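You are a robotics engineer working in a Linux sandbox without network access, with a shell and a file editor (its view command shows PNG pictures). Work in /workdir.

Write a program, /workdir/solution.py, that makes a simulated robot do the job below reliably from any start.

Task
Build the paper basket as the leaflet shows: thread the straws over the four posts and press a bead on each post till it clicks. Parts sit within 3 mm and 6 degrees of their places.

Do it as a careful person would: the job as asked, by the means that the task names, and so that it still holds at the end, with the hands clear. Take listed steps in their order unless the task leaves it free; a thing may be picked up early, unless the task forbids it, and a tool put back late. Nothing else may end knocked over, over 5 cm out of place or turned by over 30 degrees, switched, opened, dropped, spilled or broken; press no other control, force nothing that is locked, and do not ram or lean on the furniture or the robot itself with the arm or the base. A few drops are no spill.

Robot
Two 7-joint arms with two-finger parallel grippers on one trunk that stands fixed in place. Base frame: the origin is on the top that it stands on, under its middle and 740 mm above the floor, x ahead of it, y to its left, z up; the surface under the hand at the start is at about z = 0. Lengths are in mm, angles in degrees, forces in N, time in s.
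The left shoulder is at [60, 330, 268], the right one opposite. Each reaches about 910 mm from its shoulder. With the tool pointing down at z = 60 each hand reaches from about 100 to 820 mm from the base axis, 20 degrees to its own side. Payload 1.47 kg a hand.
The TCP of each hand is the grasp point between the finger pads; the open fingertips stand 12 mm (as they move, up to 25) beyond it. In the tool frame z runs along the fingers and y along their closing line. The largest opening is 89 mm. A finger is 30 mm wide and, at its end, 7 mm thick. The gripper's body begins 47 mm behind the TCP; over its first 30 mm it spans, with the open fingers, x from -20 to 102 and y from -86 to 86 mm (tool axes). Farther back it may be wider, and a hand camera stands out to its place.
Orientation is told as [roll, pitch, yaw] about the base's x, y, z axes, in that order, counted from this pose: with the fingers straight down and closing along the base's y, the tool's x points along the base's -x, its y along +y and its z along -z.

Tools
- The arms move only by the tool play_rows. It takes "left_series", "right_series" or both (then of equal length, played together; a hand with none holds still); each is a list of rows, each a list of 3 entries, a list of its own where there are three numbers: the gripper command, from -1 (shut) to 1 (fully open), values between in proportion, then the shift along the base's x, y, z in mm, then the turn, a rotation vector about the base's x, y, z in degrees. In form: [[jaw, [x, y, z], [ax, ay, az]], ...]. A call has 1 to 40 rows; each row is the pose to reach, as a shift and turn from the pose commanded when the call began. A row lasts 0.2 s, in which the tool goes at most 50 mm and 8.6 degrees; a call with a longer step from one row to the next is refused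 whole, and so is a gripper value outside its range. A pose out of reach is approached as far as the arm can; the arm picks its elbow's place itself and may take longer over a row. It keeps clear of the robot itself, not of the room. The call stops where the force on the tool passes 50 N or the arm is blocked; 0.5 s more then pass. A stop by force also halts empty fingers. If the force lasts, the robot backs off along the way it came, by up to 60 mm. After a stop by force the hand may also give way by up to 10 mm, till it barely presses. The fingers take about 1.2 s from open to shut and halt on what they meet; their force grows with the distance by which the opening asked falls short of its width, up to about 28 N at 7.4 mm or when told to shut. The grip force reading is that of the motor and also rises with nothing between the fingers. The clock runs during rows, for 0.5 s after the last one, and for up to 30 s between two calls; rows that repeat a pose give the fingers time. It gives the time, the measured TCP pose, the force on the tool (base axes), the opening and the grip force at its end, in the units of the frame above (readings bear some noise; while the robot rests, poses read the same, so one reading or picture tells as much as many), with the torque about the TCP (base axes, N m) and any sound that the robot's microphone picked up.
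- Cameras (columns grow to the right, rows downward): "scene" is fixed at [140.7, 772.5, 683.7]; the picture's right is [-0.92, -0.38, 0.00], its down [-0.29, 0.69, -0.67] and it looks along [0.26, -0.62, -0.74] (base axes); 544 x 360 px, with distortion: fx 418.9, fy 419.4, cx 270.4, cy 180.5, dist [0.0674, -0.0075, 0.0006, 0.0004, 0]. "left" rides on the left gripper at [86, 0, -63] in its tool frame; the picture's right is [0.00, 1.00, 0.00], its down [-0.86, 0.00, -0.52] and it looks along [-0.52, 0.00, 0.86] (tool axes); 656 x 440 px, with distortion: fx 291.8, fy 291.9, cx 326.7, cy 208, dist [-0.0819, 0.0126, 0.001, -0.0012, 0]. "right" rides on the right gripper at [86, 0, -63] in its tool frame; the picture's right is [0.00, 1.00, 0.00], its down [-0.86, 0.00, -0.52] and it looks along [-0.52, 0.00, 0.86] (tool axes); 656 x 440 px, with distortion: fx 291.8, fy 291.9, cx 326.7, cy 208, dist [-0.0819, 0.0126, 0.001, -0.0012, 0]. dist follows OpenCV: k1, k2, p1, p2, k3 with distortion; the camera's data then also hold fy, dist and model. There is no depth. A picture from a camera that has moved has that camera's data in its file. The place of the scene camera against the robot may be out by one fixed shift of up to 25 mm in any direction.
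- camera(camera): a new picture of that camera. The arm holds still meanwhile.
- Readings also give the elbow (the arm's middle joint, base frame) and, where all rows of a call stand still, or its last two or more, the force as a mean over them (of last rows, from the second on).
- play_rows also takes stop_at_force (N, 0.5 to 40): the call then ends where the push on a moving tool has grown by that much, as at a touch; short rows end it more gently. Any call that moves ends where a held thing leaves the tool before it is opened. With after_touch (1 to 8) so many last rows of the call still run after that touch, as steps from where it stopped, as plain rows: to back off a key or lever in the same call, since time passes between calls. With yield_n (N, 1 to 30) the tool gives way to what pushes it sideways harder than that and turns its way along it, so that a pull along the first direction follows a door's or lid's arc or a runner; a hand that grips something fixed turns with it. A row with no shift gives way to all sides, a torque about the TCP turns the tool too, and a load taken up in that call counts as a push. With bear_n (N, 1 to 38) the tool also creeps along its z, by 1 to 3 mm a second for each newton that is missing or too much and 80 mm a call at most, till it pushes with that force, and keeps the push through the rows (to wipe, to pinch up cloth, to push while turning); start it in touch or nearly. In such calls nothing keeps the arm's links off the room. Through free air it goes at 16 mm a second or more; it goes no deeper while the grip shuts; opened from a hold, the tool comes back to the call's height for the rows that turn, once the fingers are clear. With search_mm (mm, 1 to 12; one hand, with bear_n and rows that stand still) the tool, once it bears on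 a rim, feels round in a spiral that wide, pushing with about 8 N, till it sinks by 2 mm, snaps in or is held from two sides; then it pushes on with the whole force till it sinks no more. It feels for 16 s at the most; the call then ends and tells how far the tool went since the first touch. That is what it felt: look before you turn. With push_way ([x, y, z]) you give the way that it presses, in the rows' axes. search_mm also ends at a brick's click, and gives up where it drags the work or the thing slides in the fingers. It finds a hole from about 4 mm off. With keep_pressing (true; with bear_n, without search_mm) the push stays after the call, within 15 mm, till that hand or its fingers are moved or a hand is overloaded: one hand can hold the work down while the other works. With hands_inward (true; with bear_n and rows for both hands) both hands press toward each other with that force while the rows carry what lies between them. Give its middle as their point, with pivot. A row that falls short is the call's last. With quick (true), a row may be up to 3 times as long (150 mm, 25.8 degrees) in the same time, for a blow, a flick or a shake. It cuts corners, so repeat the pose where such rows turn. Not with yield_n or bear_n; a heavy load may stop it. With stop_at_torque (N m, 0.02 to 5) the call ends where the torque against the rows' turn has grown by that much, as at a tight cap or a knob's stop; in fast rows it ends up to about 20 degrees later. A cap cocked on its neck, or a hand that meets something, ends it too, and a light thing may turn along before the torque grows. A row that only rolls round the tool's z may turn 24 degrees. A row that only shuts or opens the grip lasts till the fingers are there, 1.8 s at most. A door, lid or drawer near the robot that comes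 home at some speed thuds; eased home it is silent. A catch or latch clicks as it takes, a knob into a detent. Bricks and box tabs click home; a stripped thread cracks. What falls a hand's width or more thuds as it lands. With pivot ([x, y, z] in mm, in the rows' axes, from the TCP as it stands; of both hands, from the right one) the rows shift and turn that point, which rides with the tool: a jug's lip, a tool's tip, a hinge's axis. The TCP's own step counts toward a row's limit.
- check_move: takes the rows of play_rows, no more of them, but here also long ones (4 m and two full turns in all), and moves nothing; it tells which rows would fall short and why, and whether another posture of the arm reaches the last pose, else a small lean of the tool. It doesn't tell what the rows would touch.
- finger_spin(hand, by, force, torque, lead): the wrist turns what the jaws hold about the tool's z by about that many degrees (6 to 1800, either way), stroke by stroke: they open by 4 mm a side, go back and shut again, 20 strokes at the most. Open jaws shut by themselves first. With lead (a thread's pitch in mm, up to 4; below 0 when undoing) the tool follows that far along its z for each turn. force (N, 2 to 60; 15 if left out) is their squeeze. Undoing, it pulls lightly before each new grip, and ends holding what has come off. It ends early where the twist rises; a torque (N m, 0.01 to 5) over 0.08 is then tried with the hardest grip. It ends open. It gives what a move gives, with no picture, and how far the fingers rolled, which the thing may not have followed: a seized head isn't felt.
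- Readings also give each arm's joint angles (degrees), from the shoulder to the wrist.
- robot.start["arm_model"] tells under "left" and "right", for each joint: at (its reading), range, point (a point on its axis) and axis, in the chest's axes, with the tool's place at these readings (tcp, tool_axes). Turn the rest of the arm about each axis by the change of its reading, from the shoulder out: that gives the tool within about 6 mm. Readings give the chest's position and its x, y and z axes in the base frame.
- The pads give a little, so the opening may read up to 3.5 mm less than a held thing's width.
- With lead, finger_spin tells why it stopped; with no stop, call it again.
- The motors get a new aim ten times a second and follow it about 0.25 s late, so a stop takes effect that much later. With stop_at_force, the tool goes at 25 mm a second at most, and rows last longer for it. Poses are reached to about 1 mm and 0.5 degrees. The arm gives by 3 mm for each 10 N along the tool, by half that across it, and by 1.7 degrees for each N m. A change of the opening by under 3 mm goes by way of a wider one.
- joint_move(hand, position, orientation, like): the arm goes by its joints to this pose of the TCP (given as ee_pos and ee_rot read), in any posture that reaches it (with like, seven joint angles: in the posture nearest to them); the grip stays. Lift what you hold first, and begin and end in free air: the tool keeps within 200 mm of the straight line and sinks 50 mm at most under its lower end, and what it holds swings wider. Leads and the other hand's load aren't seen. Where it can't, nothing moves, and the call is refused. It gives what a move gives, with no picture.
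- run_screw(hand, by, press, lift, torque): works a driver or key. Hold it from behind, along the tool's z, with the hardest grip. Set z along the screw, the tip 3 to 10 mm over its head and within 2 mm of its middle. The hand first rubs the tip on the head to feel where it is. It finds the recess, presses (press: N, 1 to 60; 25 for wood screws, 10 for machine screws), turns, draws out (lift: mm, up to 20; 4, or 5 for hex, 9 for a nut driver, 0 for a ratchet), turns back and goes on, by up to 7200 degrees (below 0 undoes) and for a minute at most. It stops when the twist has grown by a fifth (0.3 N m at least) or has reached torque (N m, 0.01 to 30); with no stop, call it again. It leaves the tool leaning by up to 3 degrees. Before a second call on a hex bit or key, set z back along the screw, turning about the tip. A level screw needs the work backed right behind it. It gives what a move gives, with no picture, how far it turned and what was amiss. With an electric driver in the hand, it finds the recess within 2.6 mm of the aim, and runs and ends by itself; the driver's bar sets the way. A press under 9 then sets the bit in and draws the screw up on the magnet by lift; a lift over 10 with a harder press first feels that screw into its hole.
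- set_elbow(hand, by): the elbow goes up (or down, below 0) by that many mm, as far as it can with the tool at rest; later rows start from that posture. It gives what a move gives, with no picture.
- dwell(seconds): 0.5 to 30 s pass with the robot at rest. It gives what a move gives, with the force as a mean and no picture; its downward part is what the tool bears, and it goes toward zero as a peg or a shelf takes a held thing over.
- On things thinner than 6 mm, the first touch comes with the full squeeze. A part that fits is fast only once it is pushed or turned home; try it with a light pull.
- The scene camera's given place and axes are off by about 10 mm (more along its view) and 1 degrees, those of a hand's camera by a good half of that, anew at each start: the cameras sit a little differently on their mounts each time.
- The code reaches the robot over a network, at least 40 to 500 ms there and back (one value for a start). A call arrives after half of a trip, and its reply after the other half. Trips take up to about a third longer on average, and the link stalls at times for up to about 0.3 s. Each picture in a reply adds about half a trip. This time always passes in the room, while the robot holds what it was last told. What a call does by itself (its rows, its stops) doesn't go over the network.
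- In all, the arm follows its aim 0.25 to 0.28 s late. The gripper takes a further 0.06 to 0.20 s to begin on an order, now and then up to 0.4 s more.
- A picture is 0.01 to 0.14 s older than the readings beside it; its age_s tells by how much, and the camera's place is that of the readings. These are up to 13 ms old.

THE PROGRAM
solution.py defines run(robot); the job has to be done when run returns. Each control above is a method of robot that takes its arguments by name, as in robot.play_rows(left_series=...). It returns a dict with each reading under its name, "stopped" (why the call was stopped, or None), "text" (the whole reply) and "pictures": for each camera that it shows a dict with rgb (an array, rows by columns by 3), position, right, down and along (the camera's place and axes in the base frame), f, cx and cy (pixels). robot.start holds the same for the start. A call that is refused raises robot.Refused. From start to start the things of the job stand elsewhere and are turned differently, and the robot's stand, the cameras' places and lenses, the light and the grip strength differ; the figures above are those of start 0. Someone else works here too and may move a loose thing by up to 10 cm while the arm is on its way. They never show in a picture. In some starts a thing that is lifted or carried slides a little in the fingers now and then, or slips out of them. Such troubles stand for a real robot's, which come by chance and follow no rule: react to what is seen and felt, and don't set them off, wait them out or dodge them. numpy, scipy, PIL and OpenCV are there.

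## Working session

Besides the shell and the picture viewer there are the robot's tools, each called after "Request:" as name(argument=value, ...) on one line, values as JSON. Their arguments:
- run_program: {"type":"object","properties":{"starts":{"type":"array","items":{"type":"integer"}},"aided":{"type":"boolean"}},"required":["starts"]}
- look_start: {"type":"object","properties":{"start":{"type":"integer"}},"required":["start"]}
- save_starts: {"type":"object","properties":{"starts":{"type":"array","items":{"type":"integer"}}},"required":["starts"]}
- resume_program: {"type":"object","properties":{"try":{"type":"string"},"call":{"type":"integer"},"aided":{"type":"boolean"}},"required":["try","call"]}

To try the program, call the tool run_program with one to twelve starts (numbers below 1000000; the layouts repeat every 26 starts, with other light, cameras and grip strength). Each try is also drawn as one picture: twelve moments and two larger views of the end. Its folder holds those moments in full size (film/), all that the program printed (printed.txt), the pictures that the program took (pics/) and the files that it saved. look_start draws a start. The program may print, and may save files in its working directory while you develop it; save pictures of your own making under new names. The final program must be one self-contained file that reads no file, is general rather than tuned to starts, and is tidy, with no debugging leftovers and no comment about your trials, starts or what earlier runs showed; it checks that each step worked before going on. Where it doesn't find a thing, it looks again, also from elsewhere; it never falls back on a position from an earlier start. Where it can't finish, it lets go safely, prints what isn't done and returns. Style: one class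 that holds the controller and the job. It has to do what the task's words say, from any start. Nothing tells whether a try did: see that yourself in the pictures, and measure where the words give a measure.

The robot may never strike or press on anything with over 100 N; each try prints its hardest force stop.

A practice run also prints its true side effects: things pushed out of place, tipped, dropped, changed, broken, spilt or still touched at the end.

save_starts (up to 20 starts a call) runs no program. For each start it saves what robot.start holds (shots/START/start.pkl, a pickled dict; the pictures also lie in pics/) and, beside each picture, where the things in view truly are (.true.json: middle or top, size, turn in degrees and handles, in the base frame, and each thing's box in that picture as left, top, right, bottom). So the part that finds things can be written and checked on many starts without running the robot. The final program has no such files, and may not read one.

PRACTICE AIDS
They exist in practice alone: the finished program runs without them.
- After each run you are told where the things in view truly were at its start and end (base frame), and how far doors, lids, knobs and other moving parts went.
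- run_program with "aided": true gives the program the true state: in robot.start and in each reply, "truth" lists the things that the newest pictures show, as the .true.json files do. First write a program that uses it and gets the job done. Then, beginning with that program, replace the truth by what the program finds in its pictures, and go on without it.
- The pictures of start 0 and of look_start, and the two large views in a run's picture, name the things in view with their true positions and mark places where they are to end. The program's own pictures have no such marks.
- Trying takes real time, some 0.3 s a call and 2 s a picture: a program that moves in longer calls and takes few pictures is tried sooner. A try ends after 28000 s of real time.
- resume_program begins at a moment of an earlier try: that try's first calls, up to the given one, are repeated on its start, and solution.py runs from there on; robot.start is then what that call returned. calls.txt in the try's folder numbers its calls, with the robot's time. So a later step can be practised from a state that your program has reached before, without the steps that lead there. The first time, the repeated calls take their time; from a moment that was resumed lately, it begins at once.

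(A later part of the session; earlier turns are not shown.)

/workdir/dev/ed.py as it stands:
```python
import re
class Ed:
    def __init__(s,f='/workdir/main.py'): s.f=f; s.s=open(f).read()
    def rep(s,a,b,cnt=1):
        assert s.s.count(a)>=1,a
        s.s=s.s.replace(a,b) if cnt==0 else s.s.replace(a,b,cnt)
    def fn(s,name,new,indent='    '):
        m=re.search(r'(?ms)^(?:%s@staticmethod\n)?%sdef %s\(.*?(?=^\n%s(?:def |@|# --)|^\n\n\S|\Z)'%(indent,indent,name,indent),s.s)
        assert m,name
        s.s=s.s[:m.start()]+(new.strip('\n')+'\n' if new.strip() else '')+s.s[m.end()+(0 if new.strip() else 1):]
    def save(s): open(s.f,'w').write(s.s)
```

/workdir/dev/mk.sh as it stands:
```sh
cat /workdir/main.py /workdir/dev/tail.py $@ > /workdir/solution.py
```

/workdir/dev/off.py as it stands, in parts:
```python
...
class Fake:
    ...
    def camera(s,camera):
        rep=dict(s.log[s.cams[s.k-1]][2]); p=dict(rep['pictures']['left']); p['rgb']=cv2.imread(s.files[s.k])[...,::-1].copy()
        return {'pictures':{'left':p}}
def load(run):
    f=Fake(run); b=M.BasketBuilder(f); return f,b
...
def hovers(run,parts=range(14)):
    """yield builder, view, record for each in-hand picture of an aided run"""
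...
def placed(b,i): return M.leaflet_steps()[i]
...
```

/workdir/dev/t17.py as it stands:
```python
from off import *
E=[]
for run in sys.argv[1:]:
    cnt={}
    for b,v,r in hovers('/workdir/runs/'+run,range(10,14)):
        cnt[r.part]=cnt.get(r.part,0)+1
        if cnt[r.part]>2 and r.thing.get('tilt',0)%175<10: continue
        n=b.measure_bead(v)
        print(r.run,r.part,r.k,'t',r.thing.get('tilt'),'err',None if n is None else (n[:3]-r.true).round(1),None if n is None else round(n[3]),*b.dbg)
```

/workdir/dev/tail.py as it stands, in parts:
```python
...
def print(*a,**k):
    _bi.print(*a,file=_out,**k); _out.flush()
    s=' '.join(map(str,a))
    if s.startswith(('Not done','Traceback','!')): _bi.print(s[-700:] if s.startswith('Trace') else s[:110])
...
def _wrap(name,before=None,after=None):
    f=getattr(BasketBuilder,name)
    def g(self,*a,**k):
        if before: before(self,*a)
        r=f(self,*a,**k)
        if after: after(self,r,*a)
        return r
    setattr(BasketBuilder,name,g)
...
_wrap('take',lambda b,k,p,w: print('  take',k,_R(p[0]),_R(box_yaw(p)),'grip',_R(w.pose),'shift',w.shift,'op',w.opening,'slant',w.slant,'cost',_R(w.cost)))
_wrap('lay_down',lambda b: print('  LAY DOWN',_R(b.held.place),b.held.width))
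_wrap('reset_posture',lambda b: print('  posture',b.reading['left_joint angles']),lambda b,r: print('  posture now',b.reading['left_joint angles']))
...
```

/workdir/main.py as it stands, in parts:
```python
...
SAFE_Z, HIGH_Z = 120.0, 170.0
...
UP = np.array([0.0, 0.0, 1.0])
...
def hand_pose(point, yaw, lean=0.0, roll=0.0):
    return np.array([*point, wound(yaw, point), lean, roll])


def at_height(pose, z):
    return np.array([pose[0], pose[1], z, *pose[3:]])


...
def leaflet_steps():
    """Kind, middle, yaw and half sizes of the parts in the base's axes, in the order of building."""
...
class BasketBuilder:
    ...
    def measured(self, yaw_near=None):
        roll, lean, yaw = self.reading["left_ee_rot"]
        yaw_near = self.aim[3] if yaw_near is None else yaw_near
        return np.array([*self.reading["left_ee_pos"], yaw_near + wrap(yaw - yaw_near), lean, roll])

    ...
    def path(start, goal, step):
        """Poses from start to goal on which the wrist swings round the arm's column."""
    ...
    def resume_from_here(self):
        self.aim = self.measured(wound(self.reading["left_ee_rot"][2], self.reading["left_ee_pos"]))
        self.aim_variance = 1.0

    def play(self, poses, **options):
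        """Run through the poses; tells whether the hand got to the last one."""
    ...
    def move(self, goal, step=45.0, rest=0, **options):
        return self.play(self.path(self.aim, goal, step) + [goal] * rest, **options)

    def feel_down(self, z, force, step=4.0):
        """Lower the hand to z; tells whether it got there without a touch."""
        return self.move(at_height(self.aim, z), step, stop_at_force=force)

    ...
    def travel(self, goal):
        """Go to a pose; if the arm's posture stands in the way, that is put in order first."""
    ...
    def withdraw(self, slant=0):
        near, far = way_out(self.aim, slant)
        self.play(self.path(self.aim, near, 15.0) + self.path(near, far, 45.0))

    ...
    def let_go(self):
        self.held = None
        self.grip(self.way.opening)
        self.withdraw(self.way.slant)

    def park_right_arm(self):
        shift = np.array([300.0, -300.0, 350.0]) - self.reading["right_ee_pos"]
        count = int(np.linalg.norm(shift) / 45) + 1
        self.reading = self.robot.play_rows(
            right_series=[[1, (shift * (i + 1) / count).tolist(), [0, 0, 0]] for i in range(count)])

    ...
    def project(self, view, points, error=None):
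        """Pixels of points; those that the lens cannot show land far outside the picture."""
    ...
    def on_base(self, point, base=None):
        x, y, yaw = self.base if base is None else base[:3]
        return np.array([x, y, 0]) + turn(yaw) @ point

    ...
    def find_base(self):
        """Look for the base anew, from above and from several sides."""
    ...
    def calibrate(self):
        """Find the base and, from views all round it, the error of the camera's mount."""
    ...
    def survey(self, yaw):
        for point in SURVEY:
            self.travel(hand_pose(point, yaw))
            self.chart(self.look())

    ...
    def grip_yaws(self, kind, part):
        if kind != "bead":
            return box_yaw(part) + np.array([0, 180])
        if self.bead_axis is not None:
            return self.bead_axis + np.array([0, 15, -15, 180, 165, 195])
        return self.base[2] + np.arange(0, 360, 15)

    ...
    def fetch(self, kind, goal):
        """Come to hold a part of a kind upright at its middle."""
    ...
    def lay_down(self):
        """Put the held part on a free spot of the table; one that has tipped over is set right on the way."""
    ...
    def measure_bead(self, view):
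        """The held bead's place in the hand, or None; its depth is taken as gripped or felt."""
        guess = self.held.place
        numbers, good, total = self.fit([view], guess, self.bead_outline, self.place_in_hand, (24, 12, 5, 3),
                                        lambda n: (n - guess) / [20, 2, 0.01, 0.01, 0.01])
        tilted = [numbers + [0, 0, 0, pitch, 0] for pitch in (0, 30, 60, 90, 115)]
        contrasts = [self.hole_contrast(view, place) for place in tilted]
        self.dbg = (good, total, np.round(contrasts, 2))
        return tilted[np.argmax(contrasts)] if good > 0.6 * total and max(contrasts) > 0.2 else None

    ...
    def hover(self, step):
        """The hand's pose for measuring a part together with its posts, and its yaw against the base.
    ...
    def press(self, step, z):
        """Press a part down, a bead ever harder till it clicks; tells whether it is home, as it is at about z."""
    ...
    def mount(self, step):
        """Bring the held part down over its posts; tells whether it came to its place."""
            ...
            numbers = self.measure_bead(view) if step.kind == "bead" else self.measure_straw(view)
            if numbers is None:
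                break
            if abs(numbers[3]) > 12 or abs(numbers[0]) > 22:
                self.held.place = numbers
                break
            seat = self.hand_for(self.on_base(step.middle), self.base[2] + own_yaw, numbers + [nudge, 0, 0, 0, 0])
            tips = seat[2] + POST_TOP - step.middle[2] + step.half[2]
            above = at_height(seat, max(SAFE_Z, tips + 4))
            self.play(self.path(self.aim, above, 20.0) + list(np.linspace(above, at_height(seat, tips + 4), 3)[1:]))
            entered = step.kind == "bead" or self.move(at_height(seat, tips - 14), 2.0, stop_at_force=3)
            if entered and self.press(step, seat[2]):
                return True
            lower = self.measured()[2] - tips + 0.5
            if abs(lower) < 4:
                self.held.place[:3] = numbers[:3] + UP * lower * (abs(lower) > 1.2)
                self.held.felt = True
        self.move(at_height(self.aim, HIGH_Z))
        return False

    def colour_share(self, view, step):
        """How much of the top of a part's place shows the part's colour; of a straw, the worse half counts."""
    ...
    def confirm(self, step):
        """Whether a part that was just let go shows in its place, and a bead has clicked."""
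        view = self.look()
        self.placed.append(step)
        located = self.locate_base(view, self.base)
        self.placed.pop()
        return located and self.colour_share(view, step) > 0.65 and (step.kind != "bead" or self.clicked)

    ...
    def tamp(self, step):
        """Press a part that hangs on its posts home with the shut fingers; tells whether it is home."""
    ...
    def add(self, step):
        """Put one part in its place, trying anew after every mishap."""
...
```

```bash
cd /workdir/dev && sed -i 's/for pitch in (0, 30, 60, 90, 115)\]/for pitch in (0, -45, -90)]/' ../main.py && python3 t17.py 015_start14 015_start21 015_start8 015_start12 014_start17 014_start21 2>&1 | cut -c1-150; n=$(grep -n "^part 13" ../runs/015_start21/log.txt | cut -d: -f1); sed -n "$n,\$p" ../runs/015_start21/log.txt | cut -c1-190 | grep -v "^  base True"
```

```text
15_start14 10 47 t 0 err [0.  0.5 0.4] 0 24 24 [ 1.15 -1.37 -0.94]
15_start14 10 48 t 0 err [0.3 0.2 0. ] 0 24 24 [ 1.16 -1.36 -1.  ]
15_start14 11 55 t 0 err [-0.6 -0.2  0.2] 0 24 24 [ 0.75 -0.93 -0.69]
15_start14 12 60 t 0 err [-0.6 -0.3 -0.2] 0 24 24 [ 0.42 -1.14 -0.77]
15_start14 13 65 t 1 err [-0.2  0.9  0.6] 0 24 24 [ 1.08 -1.35 -0.9 ]
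15_start14 13 66 t 0 err [-0.6  0.   0.9] 0 24 24 [ 1.11 -1.32 -0.91]
15_start21 10 46 t 0 err [0.4 0.3 0.2] 0 24 24 [ 1.3  -1.4  -1.08]
15_start21 11 49 t 1 err [-0.3 -0.2  0. ] 0 24 24 [ 0.73 -0.82 -0.66]
15_start21 12 54 t 0 err [-0.7  0.1  0.3] 0 24 24 [ 0.28 -1.16 -0.81]
15_start21 13 66 t 179 err [-0.8  0.5  0.2] 0 24 24 [ 1.29 -1.39 -0.94]
15_start21 13 67 t 179 err [-2.5  0.6  1.5] 0 24 24 [ 1.28 -1.51 -1.17]
15_start21 13 70 t 91 err [-0.8 -0.1  0.6] -90 24 24 [-1.08 -1.26  1.81]
015_start8 10 63 t 0 err [0.3 0.2 0.3] 0 24 24 [ 1.28 -1.52 -0.94]
015_start8 10 66 t 0 err [ 0.4  0.2 -0.3] 0 24 24 [ 1.28 -1.5  -0.92]
015_start8 11 72 t 0 err [-0.3 -0.4  0.6] 0 24 24 [ 0.74 -1.07 -0.73]
015_start8 12 77 t 0 err [0.  0.3 0.3] 0 24 24 [ 0.31 -1.15 -0.71]
015_start8 13 82 t 0 err [ 0.   0.1 -0.6] 0 24 24 [ 1.2  -1.43 -1.06]
015_start8 13 83 t 0 err [ 0.4  0.5 -0.4] 0 24 24 [ 1.08 -1.43 -1.03]
15_start12 10 42 t 0 err [0.2 0.4 0.5] 0 23 23 [ 1.1  -1.31 -0.76]
15_start12 10 43 t 0 err [-0.3 -0.3 -0.4] 0 23 23 [ 1.12 -1.35 -0.77]
15_start12 11 67 t 0 err [-0.3 -0.1 -0.5] 0 23 23 [ 1.02 -0.84 -0.65]
14_start17 10 50 t 0 err None None 12 23 [ 0.43 -1.09 -0.75]
14_start17 11 55 t 0 err [-0.6  0.  -0.2] 0 18 23 [ 1.08 -1.31 -0.8 ]
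14_start17 12 58 t 2 err None None 9 23 [0.14 0.06 0.24]
14_start17 12 61 t 0 err [-1.3 -0.5  0.6] 0 23 23 [ 0.96 -1.25 -0.82]
14_start17 13 66 t 93 err [-1.6 -0.1  0.9] -90 23 23 [-0.63 -1.17  0.65]
14_start17 13 69 t 90 err [-1.1 -0.9  1. ] -90 22 23 [-0.73 -1.1   0.64]
14_start17 13 72 t 90 err [-1.8 -0.4  1.5] -90 18 23 [-0.61 -1.08  0.55]
14_start17 13 73 t 91 err None None 13 23 [-0.7  -0.98  0.47]
14_start17 13 76 t 90 err [-1.  -0.2  0.8] -90 23 23 [-0.79 -1.08  0.67]
14_start17 13 79 t 90 err [-1.2 -0.4  0.9] -90 23 23 [-0.75 -1.11  0.71]
14_start17 13 80 t 90 err [-1.1 -0.5  0.8] -90 23 23 [-0.72 -1.11  0.7 ]
14_start17 13 81 t 90 err [-1.1 -0.4  0.9] -90 23 23 [-0.77 -1.12  0.74]
14_start17 13 84 t 91 err [-1.6 -0.2  1.5] -90 23 23 [-0.81 -1.17  0.85]
14_start21 10 40 t 0 err [-0.2  0.4  0.6] 0 19 24 [ 0.89 -1.02 -0.67]
14_start21 11 43 t 0 err [-0.3  0.2  0.4] 0 24 24 [ 1.32 -1.44 -0.99]
14_start21 11 44 t 6 err None None 13 24 [ 1.69 -1.28 -0.98]
14_start21 11 47 t 90 err [-1.2  0.4  0.7] -90 15 24 [-0.97 -1.42  1.47]
14_start21 11 50 t 90 err [-4.3  0.2  3.1] -90 19 24 [-0.99 -1.24  1.29]
14_start21 11 53 t 90 err [-1.8  0.1  1. ] -90 21 24 [-0.95 -1.41  1.42]
14_start21 11 56 t 90 err [-4.7 -0.2  3.3] -90 15 24 [-0.99 -1.34  1.33]
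14_start21 11 59 t 90 err [-1.2  0.7  0.6] -90 21 24 [-1.   -1.26  1.34]
part 13
      .235 t427 [256.8, 395.5, 120.8] [-0.6, 50.0, 67.6] Fz 0.5 op 30.3 
      .236 pic 56 
  take bead [220.9 308.    7.5] 0.0 grip [ 224.5  316.8   29.6 -292.4   50.     0. ] shift 0 op 30.0 slant 1 cost 52.0
      .237 t435 [225.6, 316.9, 29.3] [-0.5, 49.9, 67.2] Fz -0.2 op 30.3 force=4 
      .238 t436 [225.7, 316.9, 29.3] [-0.5, 49.9, 67.2] Fz 0.8 op 16.8 
      .239 t438 [257.5, 394.4, 120.2] [-0.5, 49.9, 67.2] Fz -0.5 op 16.8 
  LAY DOWN [-10.2   0.   21.7 -50.    0. ] 16.8
      .241 t439 [282.3, 419.7, 121.7] [-0.5, 49.9, 67.2] Fz 0.1 op 16.8 
      .242 t443 [280.8, 417.4, 40.2] [-0.5, 49.9, 67.2] Fz -0.8 op 0.0 force=3 ['stopped in row 11 (left hand): the held thing left the tool']
      .243 t445 [280.7, 417.4, 40.2] [-0.4, 49.9, 67.2] Fz 0.3 op 30.0 
      .244 t446 [279.3, 416.9, 120.8] [-0.4, 49.6, 67.2] Fz 0.0 op 30.0 
! part 13: a part slipped out of the fingers
      .245 t447 [279.6, 418.3, 170.4] [-0.5, 49.8, 67.3] Fz 0.1 op 30.0 
      .246 t453 [352.6, 247.2, 190.2] [0.4, 15.1, -105.8] Fz 0.5 op 30.0 
      .247 pic 57 ['wooden bead [282. 438.   8.] y2.0 t180']
      .248 t463 [344.3, 259.1, 169.2] [0.0, -0.1, -56.0] Fz 0.3 op 30.0 
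      .249 pic 58 
      .250 t467 [361.2, 258.9, 169.6] [-0.1, 0.0, -126.1] Fz 0.3 op 30.0 
      .251 pic 59 
      .252 t470 [366.9, 242.9, 170.3] [0.1, 0.1, 164.0] Fz -0.3 op 30.0 
      .253 pic 60 
      .254 t474 [352.6, 231.5, 169.7] [-0.1, 0.0, 94.2] Fz 0.1 op 30.0 
      .255 pic 61 
      .256 t478 [338.5, 240.6, 169.3] [-0.2, 0.0, 23.8] Fz 0.1 op 30.0 
      .257 pic 62 
  stray None
      .258 t487 [290.4, 430.2, 219.4] [0.3, 0.3, -89.9] Fz 0.5 op 30.0 
      .259 pic 63 
      .260 t491 [288.0, 90.3, 220.5] [0.3, 0.3, -90.0] Fz -0.3 op 30.0 
      .261 pic 64 
      .263 t496 [280.4, 438.1, 118.5] [0.3, 0.2, -97.1] Fz 0.0 op 30.0 
      .264 pic 65 
  take bead [282.  436.7   7.5] 0.0 grip [282.  436.7  27.  -97.3   0.    0. ] shift 0 op 30.0 slant 0 cost 0.1
      .265 t502 [282.1, 436.8, 26.6] [0.2, 0.2, -97.1] Fz 0.6 op 30.0 force=4 
      .266 t503 [282.3, 436.9, 26.6] [0.2, 0.2, -97.1] Fz -0.5 op 16.8 
      .267 t505 [280.9, 437.0, 119.6] [0.2, 0.2, -97.2] Fz 1.0 op 16.8 
      .268 t507 [345.5, 164.8, 118.9] [0.1, 0.3, -82.3] Fz 0.1 op 16.8 
      .269 pic 66 ['HELD [ 1.2 -0.4 18.9] tilt 179']
  in hand [-0.3  0.  19.1  0.   0. ] [ 0.4  0.1 19.1 -0.   0. ] 41/60@-1 29/60@75 27/58@98 27/54@-42 41/60@-0
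      .270 t510 [308.6, 190.2, 106.7] [0.2, -0.2, -82.7] Fz -0.7 op 16.8 
      .271 t513 [309.4, 189.6, 89.5] [0.2, -0.2, -82.7] Fz 1.7 op 16.8 force=3 ['stopped in row 15 (left hand): touch']
      .272 t515 [309.7, 189.7, 89.3] [0.2, -0.1, -82.7] Fz 1.2 op 16.8 force=6 ['stopped in row 3 (left hand): touch']
      .273 t516 [309.6, 189.9, 89.3] [0.2, -0.2, -82.7] Fz 0.6 op 16.8 force=10 ['stopped in row 4 (left hand): touch']
      .274 t518 [310.3, 189.7, 87.3] [0.2, -0.2, -82.7] Fz 11.0 op 16.3 force=14 
  pressed False -2.3
      .275 t519 [341.5, 166.2, 117.6] [-0.1, 0.1, -82.6] Fz 0.2 op 16.3 
      .276 pic 67 ['blue straw [303. 242.  14.] y-83.0 t0', 'HELD [ 0.8 -0.4 17.6] tilt 179']
  in hand [-0.3  0.  19.1  0.   0. ] None 39/60@0 28/60@76 29/60@81 25/54@-51 35/60@0
      .277 t521 [341.8, 166.2, 167.4] [-0.1, 0.0, -82.7] Fz -0.3 op 16.3 
! part 13: not mounted
  LAY DOWN [-0.3  0.  19.1  0.   0. ] 16.8
      .279 t522 [334.4, 138.3, 166.7] [-0.2, 0.2, -102.9] Fz 0.2 op 16.3 
      .280 t529 [334.2, 138.5, 23.5] [-0.2, 0.2, -102.8] Fz 0.8 op 13.5 force=3 ['stopped in row 19 (left hand): touch']
      .281 t531 [334.6, 138.2, 24.6] [-0.1, 0.1, -102.8] Fz 2.8 op 30.4 
      .282 t532 [332.9, 139.1, 119.5] [0.0, 0.2, -102.9] Fz 0.4 op 30.4 
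      .283 pic 68 ['wooden bead [333. 124.   8.] y2.0 t90']
      .285 t536 [332.4, 122.7, 119.9] [0.0, 0.0, -97.9] Fz 0.4 op 30.4 
      .286 pic 69 
  take bead [332.8 122.    7.5] 0.0 grip [332.8 122.   27.  -98.    0.    0. ] shift 0 op 30.0 slant 0 cost 0.1
      .287 t542 [333.0, 121.7, 26.3] [0.0, 0.0, -97.9] Fz -0.9 op 30.4 force=4 
      .288 t543 [333.0, 121.7, 26.1] [0.0, 0.0, -97.9] Fz 0.1 op 16.5 
      .289 t545 [333.1, 120.2, 120.4] [0.1, -0.1, -97.9] Fz 0.0 op 16.5 
      .290 t546 [342.4, 164.0, 120.0] [0.3, 0.2, -82.9] Fz 0.9 op 16.5 
      .291 pic 70 ['HELD [ 5.9  0.3 18. ] tilt 91']
  in hand [ 0.3  0.  18.6  0.   0. ] [ 6.2  0.2 17.3 90.3  0. ] 30/60@-4 28/60@8 44/60@90 27/56@-30
      .292 t548 [341.5, 163.8, 170.2] [0.2, 0.1, -83.0] Fz -0.6 op 16.5 
! part 13: not mounted
  LAY DOWN [ 6.2  0.2 17.3 90.3  0. ] 16.5
      .294 t551 [336.5, 118.1, 169.5] [0.0, 65.1, -83.2] Fz 0.1 op 16.6 
      .295 t558 [338.2, 119.1, 24.4] [-0.1, 65.1, -83.2] Fz 0.7 op 16.6 force=3 ['stopped in row 19 (left hand): touch']
      .296 t559 [338.2, 119.1, 24.3] [-0.1, 65.1, -83.2] Fz 0.2 op 29.5 
      .297 t560 [335.8, 119.9, 118.8] [-0.2, 64.9, -83.4] Fz 0.8 op 29.5 
      .298 pic 71 ['wooden bead [336. 130.   8.] y41.0 t0']
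      .300 t566 [335.6, 130.7, 119.5] [-0.1, -0.1, -98.2] Fz -0.6 op 29.5 
      .301 pic 72 
  take bead [335.6 128.9   7.5] 0.0 grip [335.6 128.9  27.  -98.1   0.    0. ] shift 0 op 30.0 slant 0 cost 0.2
      .302 t572 [336.0, 129.4, 27.6] [-0.2, -0.1, -98.2] Fz 0.1 op 29.5 force=4 
      .303 t573 [336.0, 129.4, 27.7] [-0.1, -0.1, -98.2] Fz -0.6 op 16.8 
      .304 t575 [336.3, 130.0, 119.9] [-0.1, -0.1, -98.3] Fz 0.6 op 16.8 
      .305 t577 [341.8, 166.9, 120.2] [-0.1, -0.2, -83.2] Fz -0.2 op 16.8 
      .306 pic 73 ['HELD [ 0.1  0.2 20.2] tilt 0']
  in hand [-0.5  0.  20.2  0.   0. ] [ 0.6  0.2 20.2 -0.   0. ] 41/60@-1 29/60@74 28/60@81 32/56@-53 40/60@-0
      .307 t579 [308.5, 191.4, 109.5] [-0.1, -0.2, -83.2] Fz -0.7 op 16.8 
      .308 t582 [308.1, 191.1, 91.6] [-0.1, -0.1, -82.8] Fz 1.2 op 16.8 force=3 ['heard: snap', 'stopped in row 14 (left hand): touch']
  pressed True 0.9
      .309 t584 [308.0, 191.1, 91.6] [-0.1, -0.1, -82.8] Fz -0.7 op 30.1 
      .310 t585 [308.6, 190.6, 121.8] [-0.1, -0.2, -82.8] Fz 0.2 op 30.1 
      .311 pic 74 ['wooden bead [308. 191.  71.] y52.0 t0']
  share 1.0
      .312 t587 [329.7, 330.4, 297.9] [0.1, 0.2, -90.1] Fz -1.3 op 30.1 
```

```bash
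cd /workdir/dev && cat > t18.py <<'EOF'
from off import *
tiles=[]
for run,ks in (('015_start21',(46,66,67,73,70)),('014_start17',(66,69)),('014_start21',(47,))):
    for b,v,r in hovers('/workdir/runs/'+run,range(10,14)):
        if r.k not in ks: continue
        c=b.project(v,v.pose[:3]+v.axes@r.true).astype(int)
        im=(np.clip(v.image*1.3,0,1)**0.6*255).astype(np.uint8)[...,::-1]
        t=cv2.resize(im[c[1]-32:c[1]+32,c[0]-32:c[0]+32],None,fx=5,fy=5,interpolation=cv2.INTER_CUBIC)[::-1,::-1].copy()
        cv2.putText(t,'%s %d t%s'%(run[-7:],r.k,r.thing.get('tilt')),(5,18),0,0.6,(0,0,255),2); tiles.append(t)
        print(r.thing)
while len(tiles)%4: tiles.append(tiles[0]*0)
cv2.imwrite('a.png',np.vstack([np.hstack(tiles[i:i+4]) for i in range(0,len(tiles),4)]))
EOF
python3 t18.py | head -3
```

```text
{'name': 'wooden bead', 'centre': [383.0, 172.0, 100.0], 'size': [17.0, 17.0, 15.0], 'yaw': 53.0, 'tilt': 0, 'foot_top_z': [92.0, 107.0]}
{'name': 'wooden bead', 'centre': [345.0, 166.0, 100.0], 'size': [17.0, 17.0, 15.0], 'yaw': 7.0, 'tilt': 179, 'foot_top_z': [92.0, 107.0]}
{'name': 'wooden bead', 'centre': [341.0, 167.0, 100.0], 'size': [17.0, 17.0, 15.0], 'yaw': 7.0, 'tilt': 179, 'foot_top_z': [93.0, 108.0]}
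```

View /workdir/dev/a.png

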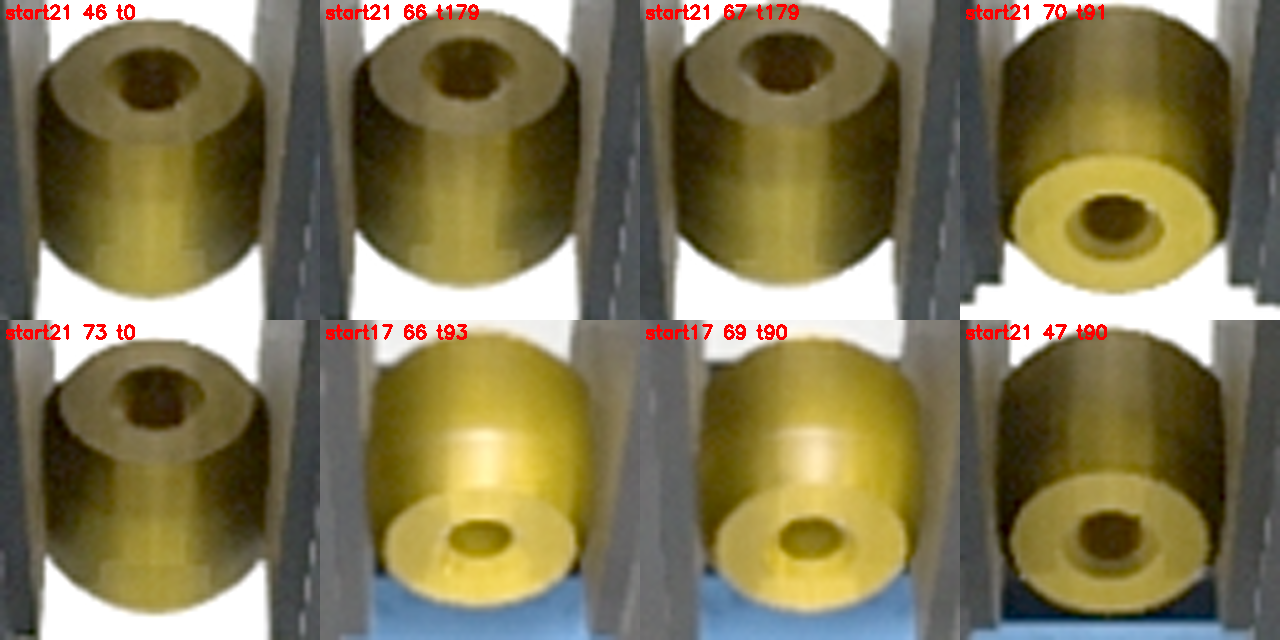

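```bash
cd /workdir && cat dev/x1.py | head -30; grep -n "^part 10" -B6 -A3 runs/015_start21/log.txt | cut -c1-150; grep "^calib" runs/015_start21/log.txt; sed -n 165,175p runs/015_start21/calls.txt | cut -c1-120
```

```text
def _main(rec):
    b=BasketBuilder(rec); b.opening=0.0
    b.mount_error=np.array([-2.98,-0.12,-4.22,0.29,0.12,-0.14]); b.base=np.array([319.2,214.8,-90.3]); b.placed=leaflet_steps()[:12]
    b.aim[3]=wound(b.aim[3],b.aim)
    b.held=SimpleNamespace(kind='bead',middle=np.array([1,0,19.6]),axes=TOOL_DOWN,half=BEAD_HALF,width=17,felt=False)
    for own in (0,180):
      for d,l,z,lean in ((0,0,120,0),(-20,0,135,0),(-80,0,120,0),(-80,-25,120,0),(-80,-50,120,0),(-60,-25,125,0),(80,0,140,20)):
        p=b.on_base(np.array([d*(1 if own==0 else -1),l,z]))
        b.travel(hand_pose(p,b.base[2]+own,lean)); v=b.look(); print('view',own,d,l,z,lean)
        g=b.base; b.measure_bead(v); b.locate_base(v,g+[2,2,1]); b.base=g
    # posture test
    b.travel(hand_pose((340,330,260),-180))
    print('joints',b.reading['left_joint angles'])
    for like in ([0,-35,0,148,180,-68,180],[0,-35,0,148,0,68,0]):
        try:
            r=rec.joint_move(hand='left',position=[340,330,260],orientation=[0,0,180],like=like); print('joints',r['left_joint angles'])
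        except rec.Refused as e: print('refused',e)
244-  pressed True -0.1
245-      .180 t320 [301.2, 239.9, 77.5] [0.1, -0.4, -82.4] Fz -0.2 op 25.8 
246-      .181 t322 [300.8, 239.6, 119.4] [0.2, -0.4, -82.4] Fz 0.9 op 25.8 
247-      .182 pic 44 ['teal straw [301. 241.  58.] y-82.0 t0']
248-  base True [350.7 247.2 -82.1] 186/198
249-  share 1.0
250:part 10
251-      .184 t325 [247.5, 155.9, 120.4] [0.0, 0.2, -127.3] Fz 0.0 op 29.8 
252-      .185 pic 45 
253-  take bead [249.7 156.    7.5] 0.0 grip [ 249.7  156.    27.  -127.1    0.     0. ] shift 0 op 30.0 slant 0 cost 0.5
calibration [351.   246.23 -82.87  -3.23  -0.51   7.43   0.07  -0.1   -0.63] True
165 297.9 s play_rows
166 299.3 s play_rows
167 300.6 s play_rows
168 300.7 s camera
169 301.1 s check_move
170 303.1 s play_rows
171 303.2 s camera
172 308.3 s play_rows
173 309.9 s play_rows
174 311.6 s play_rows
175 313.6 s play_rows
```

```bash
cd /workdir && cat >> dev/tail.py <<'EOF'
import re as _re
def resumed(rec,run,n,survey=True):
    log=_pk.load(open('/workdir/runs/%s/log.pkl'%run,'rb')); now=rec.start
    rec.start=log[0][2]; b=BasketBuilder(rec); rec.start=now
    L=[l for l in open('/workdir/runs/%s/log.txt'%run) if l.startswith('calibration')][-1]
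    cal=np.array([float(x) for x in _re.findall(r'-?\d+\.?\d*',L)])
    b.base,b.mount_error=cal[:3],cal[3:]; b.reading=now; b.opening=26.0; b.resume_from_here(); b.placed=leaflet_steps()[:n]
    b.find_base()
    if survey: b.survey(-90)
    return b
def truth(b,name):
    rep=b.robot.camera(camera='left')
    return [(t['centre'],t['yaw'],t.get('tilt')) for t in rep['truth'] if name in t['name']]
EOF
sed -i '/self.dbg = /d' main.py
cat > dev/x2.py <<'EOF'
def _main(rec):
    b=resumed(rec,'015_start21',10); steps=leaflet_steps()
    for step in steps[10:12]:
        b.left_at=None; b.clicked=False
        for k in range(2):
            b.fetch('bead',b.hover(step)[0]); b.held.place[3]=-90; b.lay_down(); print('! flipped',truth(b,'bead'))
        b.fetch('bead',b.hover(step)[0])
        r=b.mount(step); print('! mount',r,b.clicked)
        if not r: b.lay_down(); continue
        b.let_go(); print('! let go',b.clicked,truth(b,'bead'))
        if not b.clicked:
            print('! tamp',b.tamp(step),b.clicked)
        if not b.clicked:
            b.opening=0.0; top=b.on_base(step.middle+UP*32.5); b.travel(hand_pose((*top[:2],SAFE_Z),b.aim[3]))
            b.feel_down(top[2]-12,28,1.5); print('! hard',b.clicked); b.withdraw(); print('! after',b.clicked,truth(b,'bead'))
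        b.placed.append(step)
EOF
sh dev/mk.sh dev/x2.py
```

```text
(no output)
```

Request:
resume_program(try="015_start21", call=181, aided=true)

```text
start 21: the program ran to its end; ended at 466 s after 66 calls; force stops 1, the hardest at 50 N; side effects: none; picture: runs/016_start21/film.png
truly, at the start (base frame, mm): basket base middle [351.0, 246.0, 38.0], turned -83.0 degrees; blue straw middle [313.0, 85.0, 6.0], turned -94.0 degrees; blue straw middle [265.0, 418.0, 6.0], turned -87.0 degrees; black straw middle [359.0, 404.0, 6.0], turned -87.0 degrees; black straw middle [160.0, 54.0, 6.0], turned -127.0 degrees; purple straw middle [161.0, 295.0, 6.0], turned -72.0 degrees; purple straw middle [407.0, 84.0, 6.0], turned -86.0 degrees; black straw middle [245.0, 32.0, 6.0], turned -78.0 degrees; black straw middle [324.0, 456.0, 6.0], turned -88.0 degrees; teal straw middle [409.0, 414.0, 6.0], turned -106.0 degrees; teal straw middle [359.0, 74.0, 6.0], turned -100.0 degrees; wooden bead middle [221.0, 309.0, 8.0], turned -15.0 degrees; wooden bead middle [307.0, 352.0, 8.0], turned -29.0 degrees; wooden bead middle [243.0, 240.0, 8.0], turned 26.0 degrees; wooden bead middle [250.0, 157.0, 8.0], turned 9.0 degrees; bearing block middle [473.0, -85.0, 14.0], turned -83.0 degrees
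truly, at the end (base frame, mm): basket base middle [336.0, 311.0, 38.0], turned -100.0 degrees; blue straw middle [385.0, 303.0, 14.0], turned -100.0 degrees; blue straw middle [288.0, 319.0, 14.0], turned -100.0 degrees; black straw middle [345.0, 360.0, 25.0], turned -10.0 degrees; black straw middle [328.0, 263.0, 47.0], turned 170.0 degrees; purple straw middle [287.0, 320.0, 36.0], turned -100.0 degrees; purple straw middle [385.0, 302.0, 36.0], turned -100.0 degrees; black straw middle [328.0, 263.0, 25.0], turned -10.0 degrees; black straw middle [346.0, 360.0, 47.0], turned 170.0 degrees; teal straw middle [411.0, 430.0, 6.0], turned -107.0 degrees; teal straw middle [359.0, 74.0, 6.0], turned -100.0 degrees; wooden bead middle [221.0, 309.0, 8.0], turned -15.0 degrees; wooden bead middle [312.0, 391.0, 8.0], turned -55.0 degrees; wooden bead middle [243.0, 240.0, 8.0], turned 26.0 degrees; wooden bead middle [309.0, 212.0, 8.0], turned 176.0 degrees; leaflet middle [595.0, 242.0, 133.0], turned -101.0 degrees
! flipped [([221.0, 309.0, 8.0], -15.0, 0), ([312.0, 391.0, 8.0], -55.0, 0), ([243.0, 240.0, 8.0], 26.0, 0), (
! flipped [([221.0, 309.0, 8.0], -15.0, 0), ([312.0, 391.0, 8.0], -55.0, 0), ([243.0, 240.0, 8.0], 26.0, 0), (
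! part 0: not mounted
! mount False False
! part 0: a bead part is not where it was
Traceback (most recent call last):
  File "solution.py", line 1240, in run
    try: _main(rec)
         ~~~~~^^^^^
  File "solution.py", line 1261, in _main
    b.fetch('bead',b.hover(step)[0]); b.held.place[3]=-90; b.lay_down(); print('! flipped',truth(b,'bead'))
    ~~~~~~~^^^^^^^^^^^^^^^^^^^^^^^^^
  File "solution.py", line 803, in fetch
    self.take(kind, *self.approach(kind, self.find(kind, goal)))
                     ~~~~~~~~~~~~~^^^^^^^^^^^^^^^^^^^^^^^^^^^^^
  File "solution.py", line 778, in approach
    raise Trouble(f"a {kind} part is not where it was")
<run_path>.Trouble: a bead part is not where it was
```

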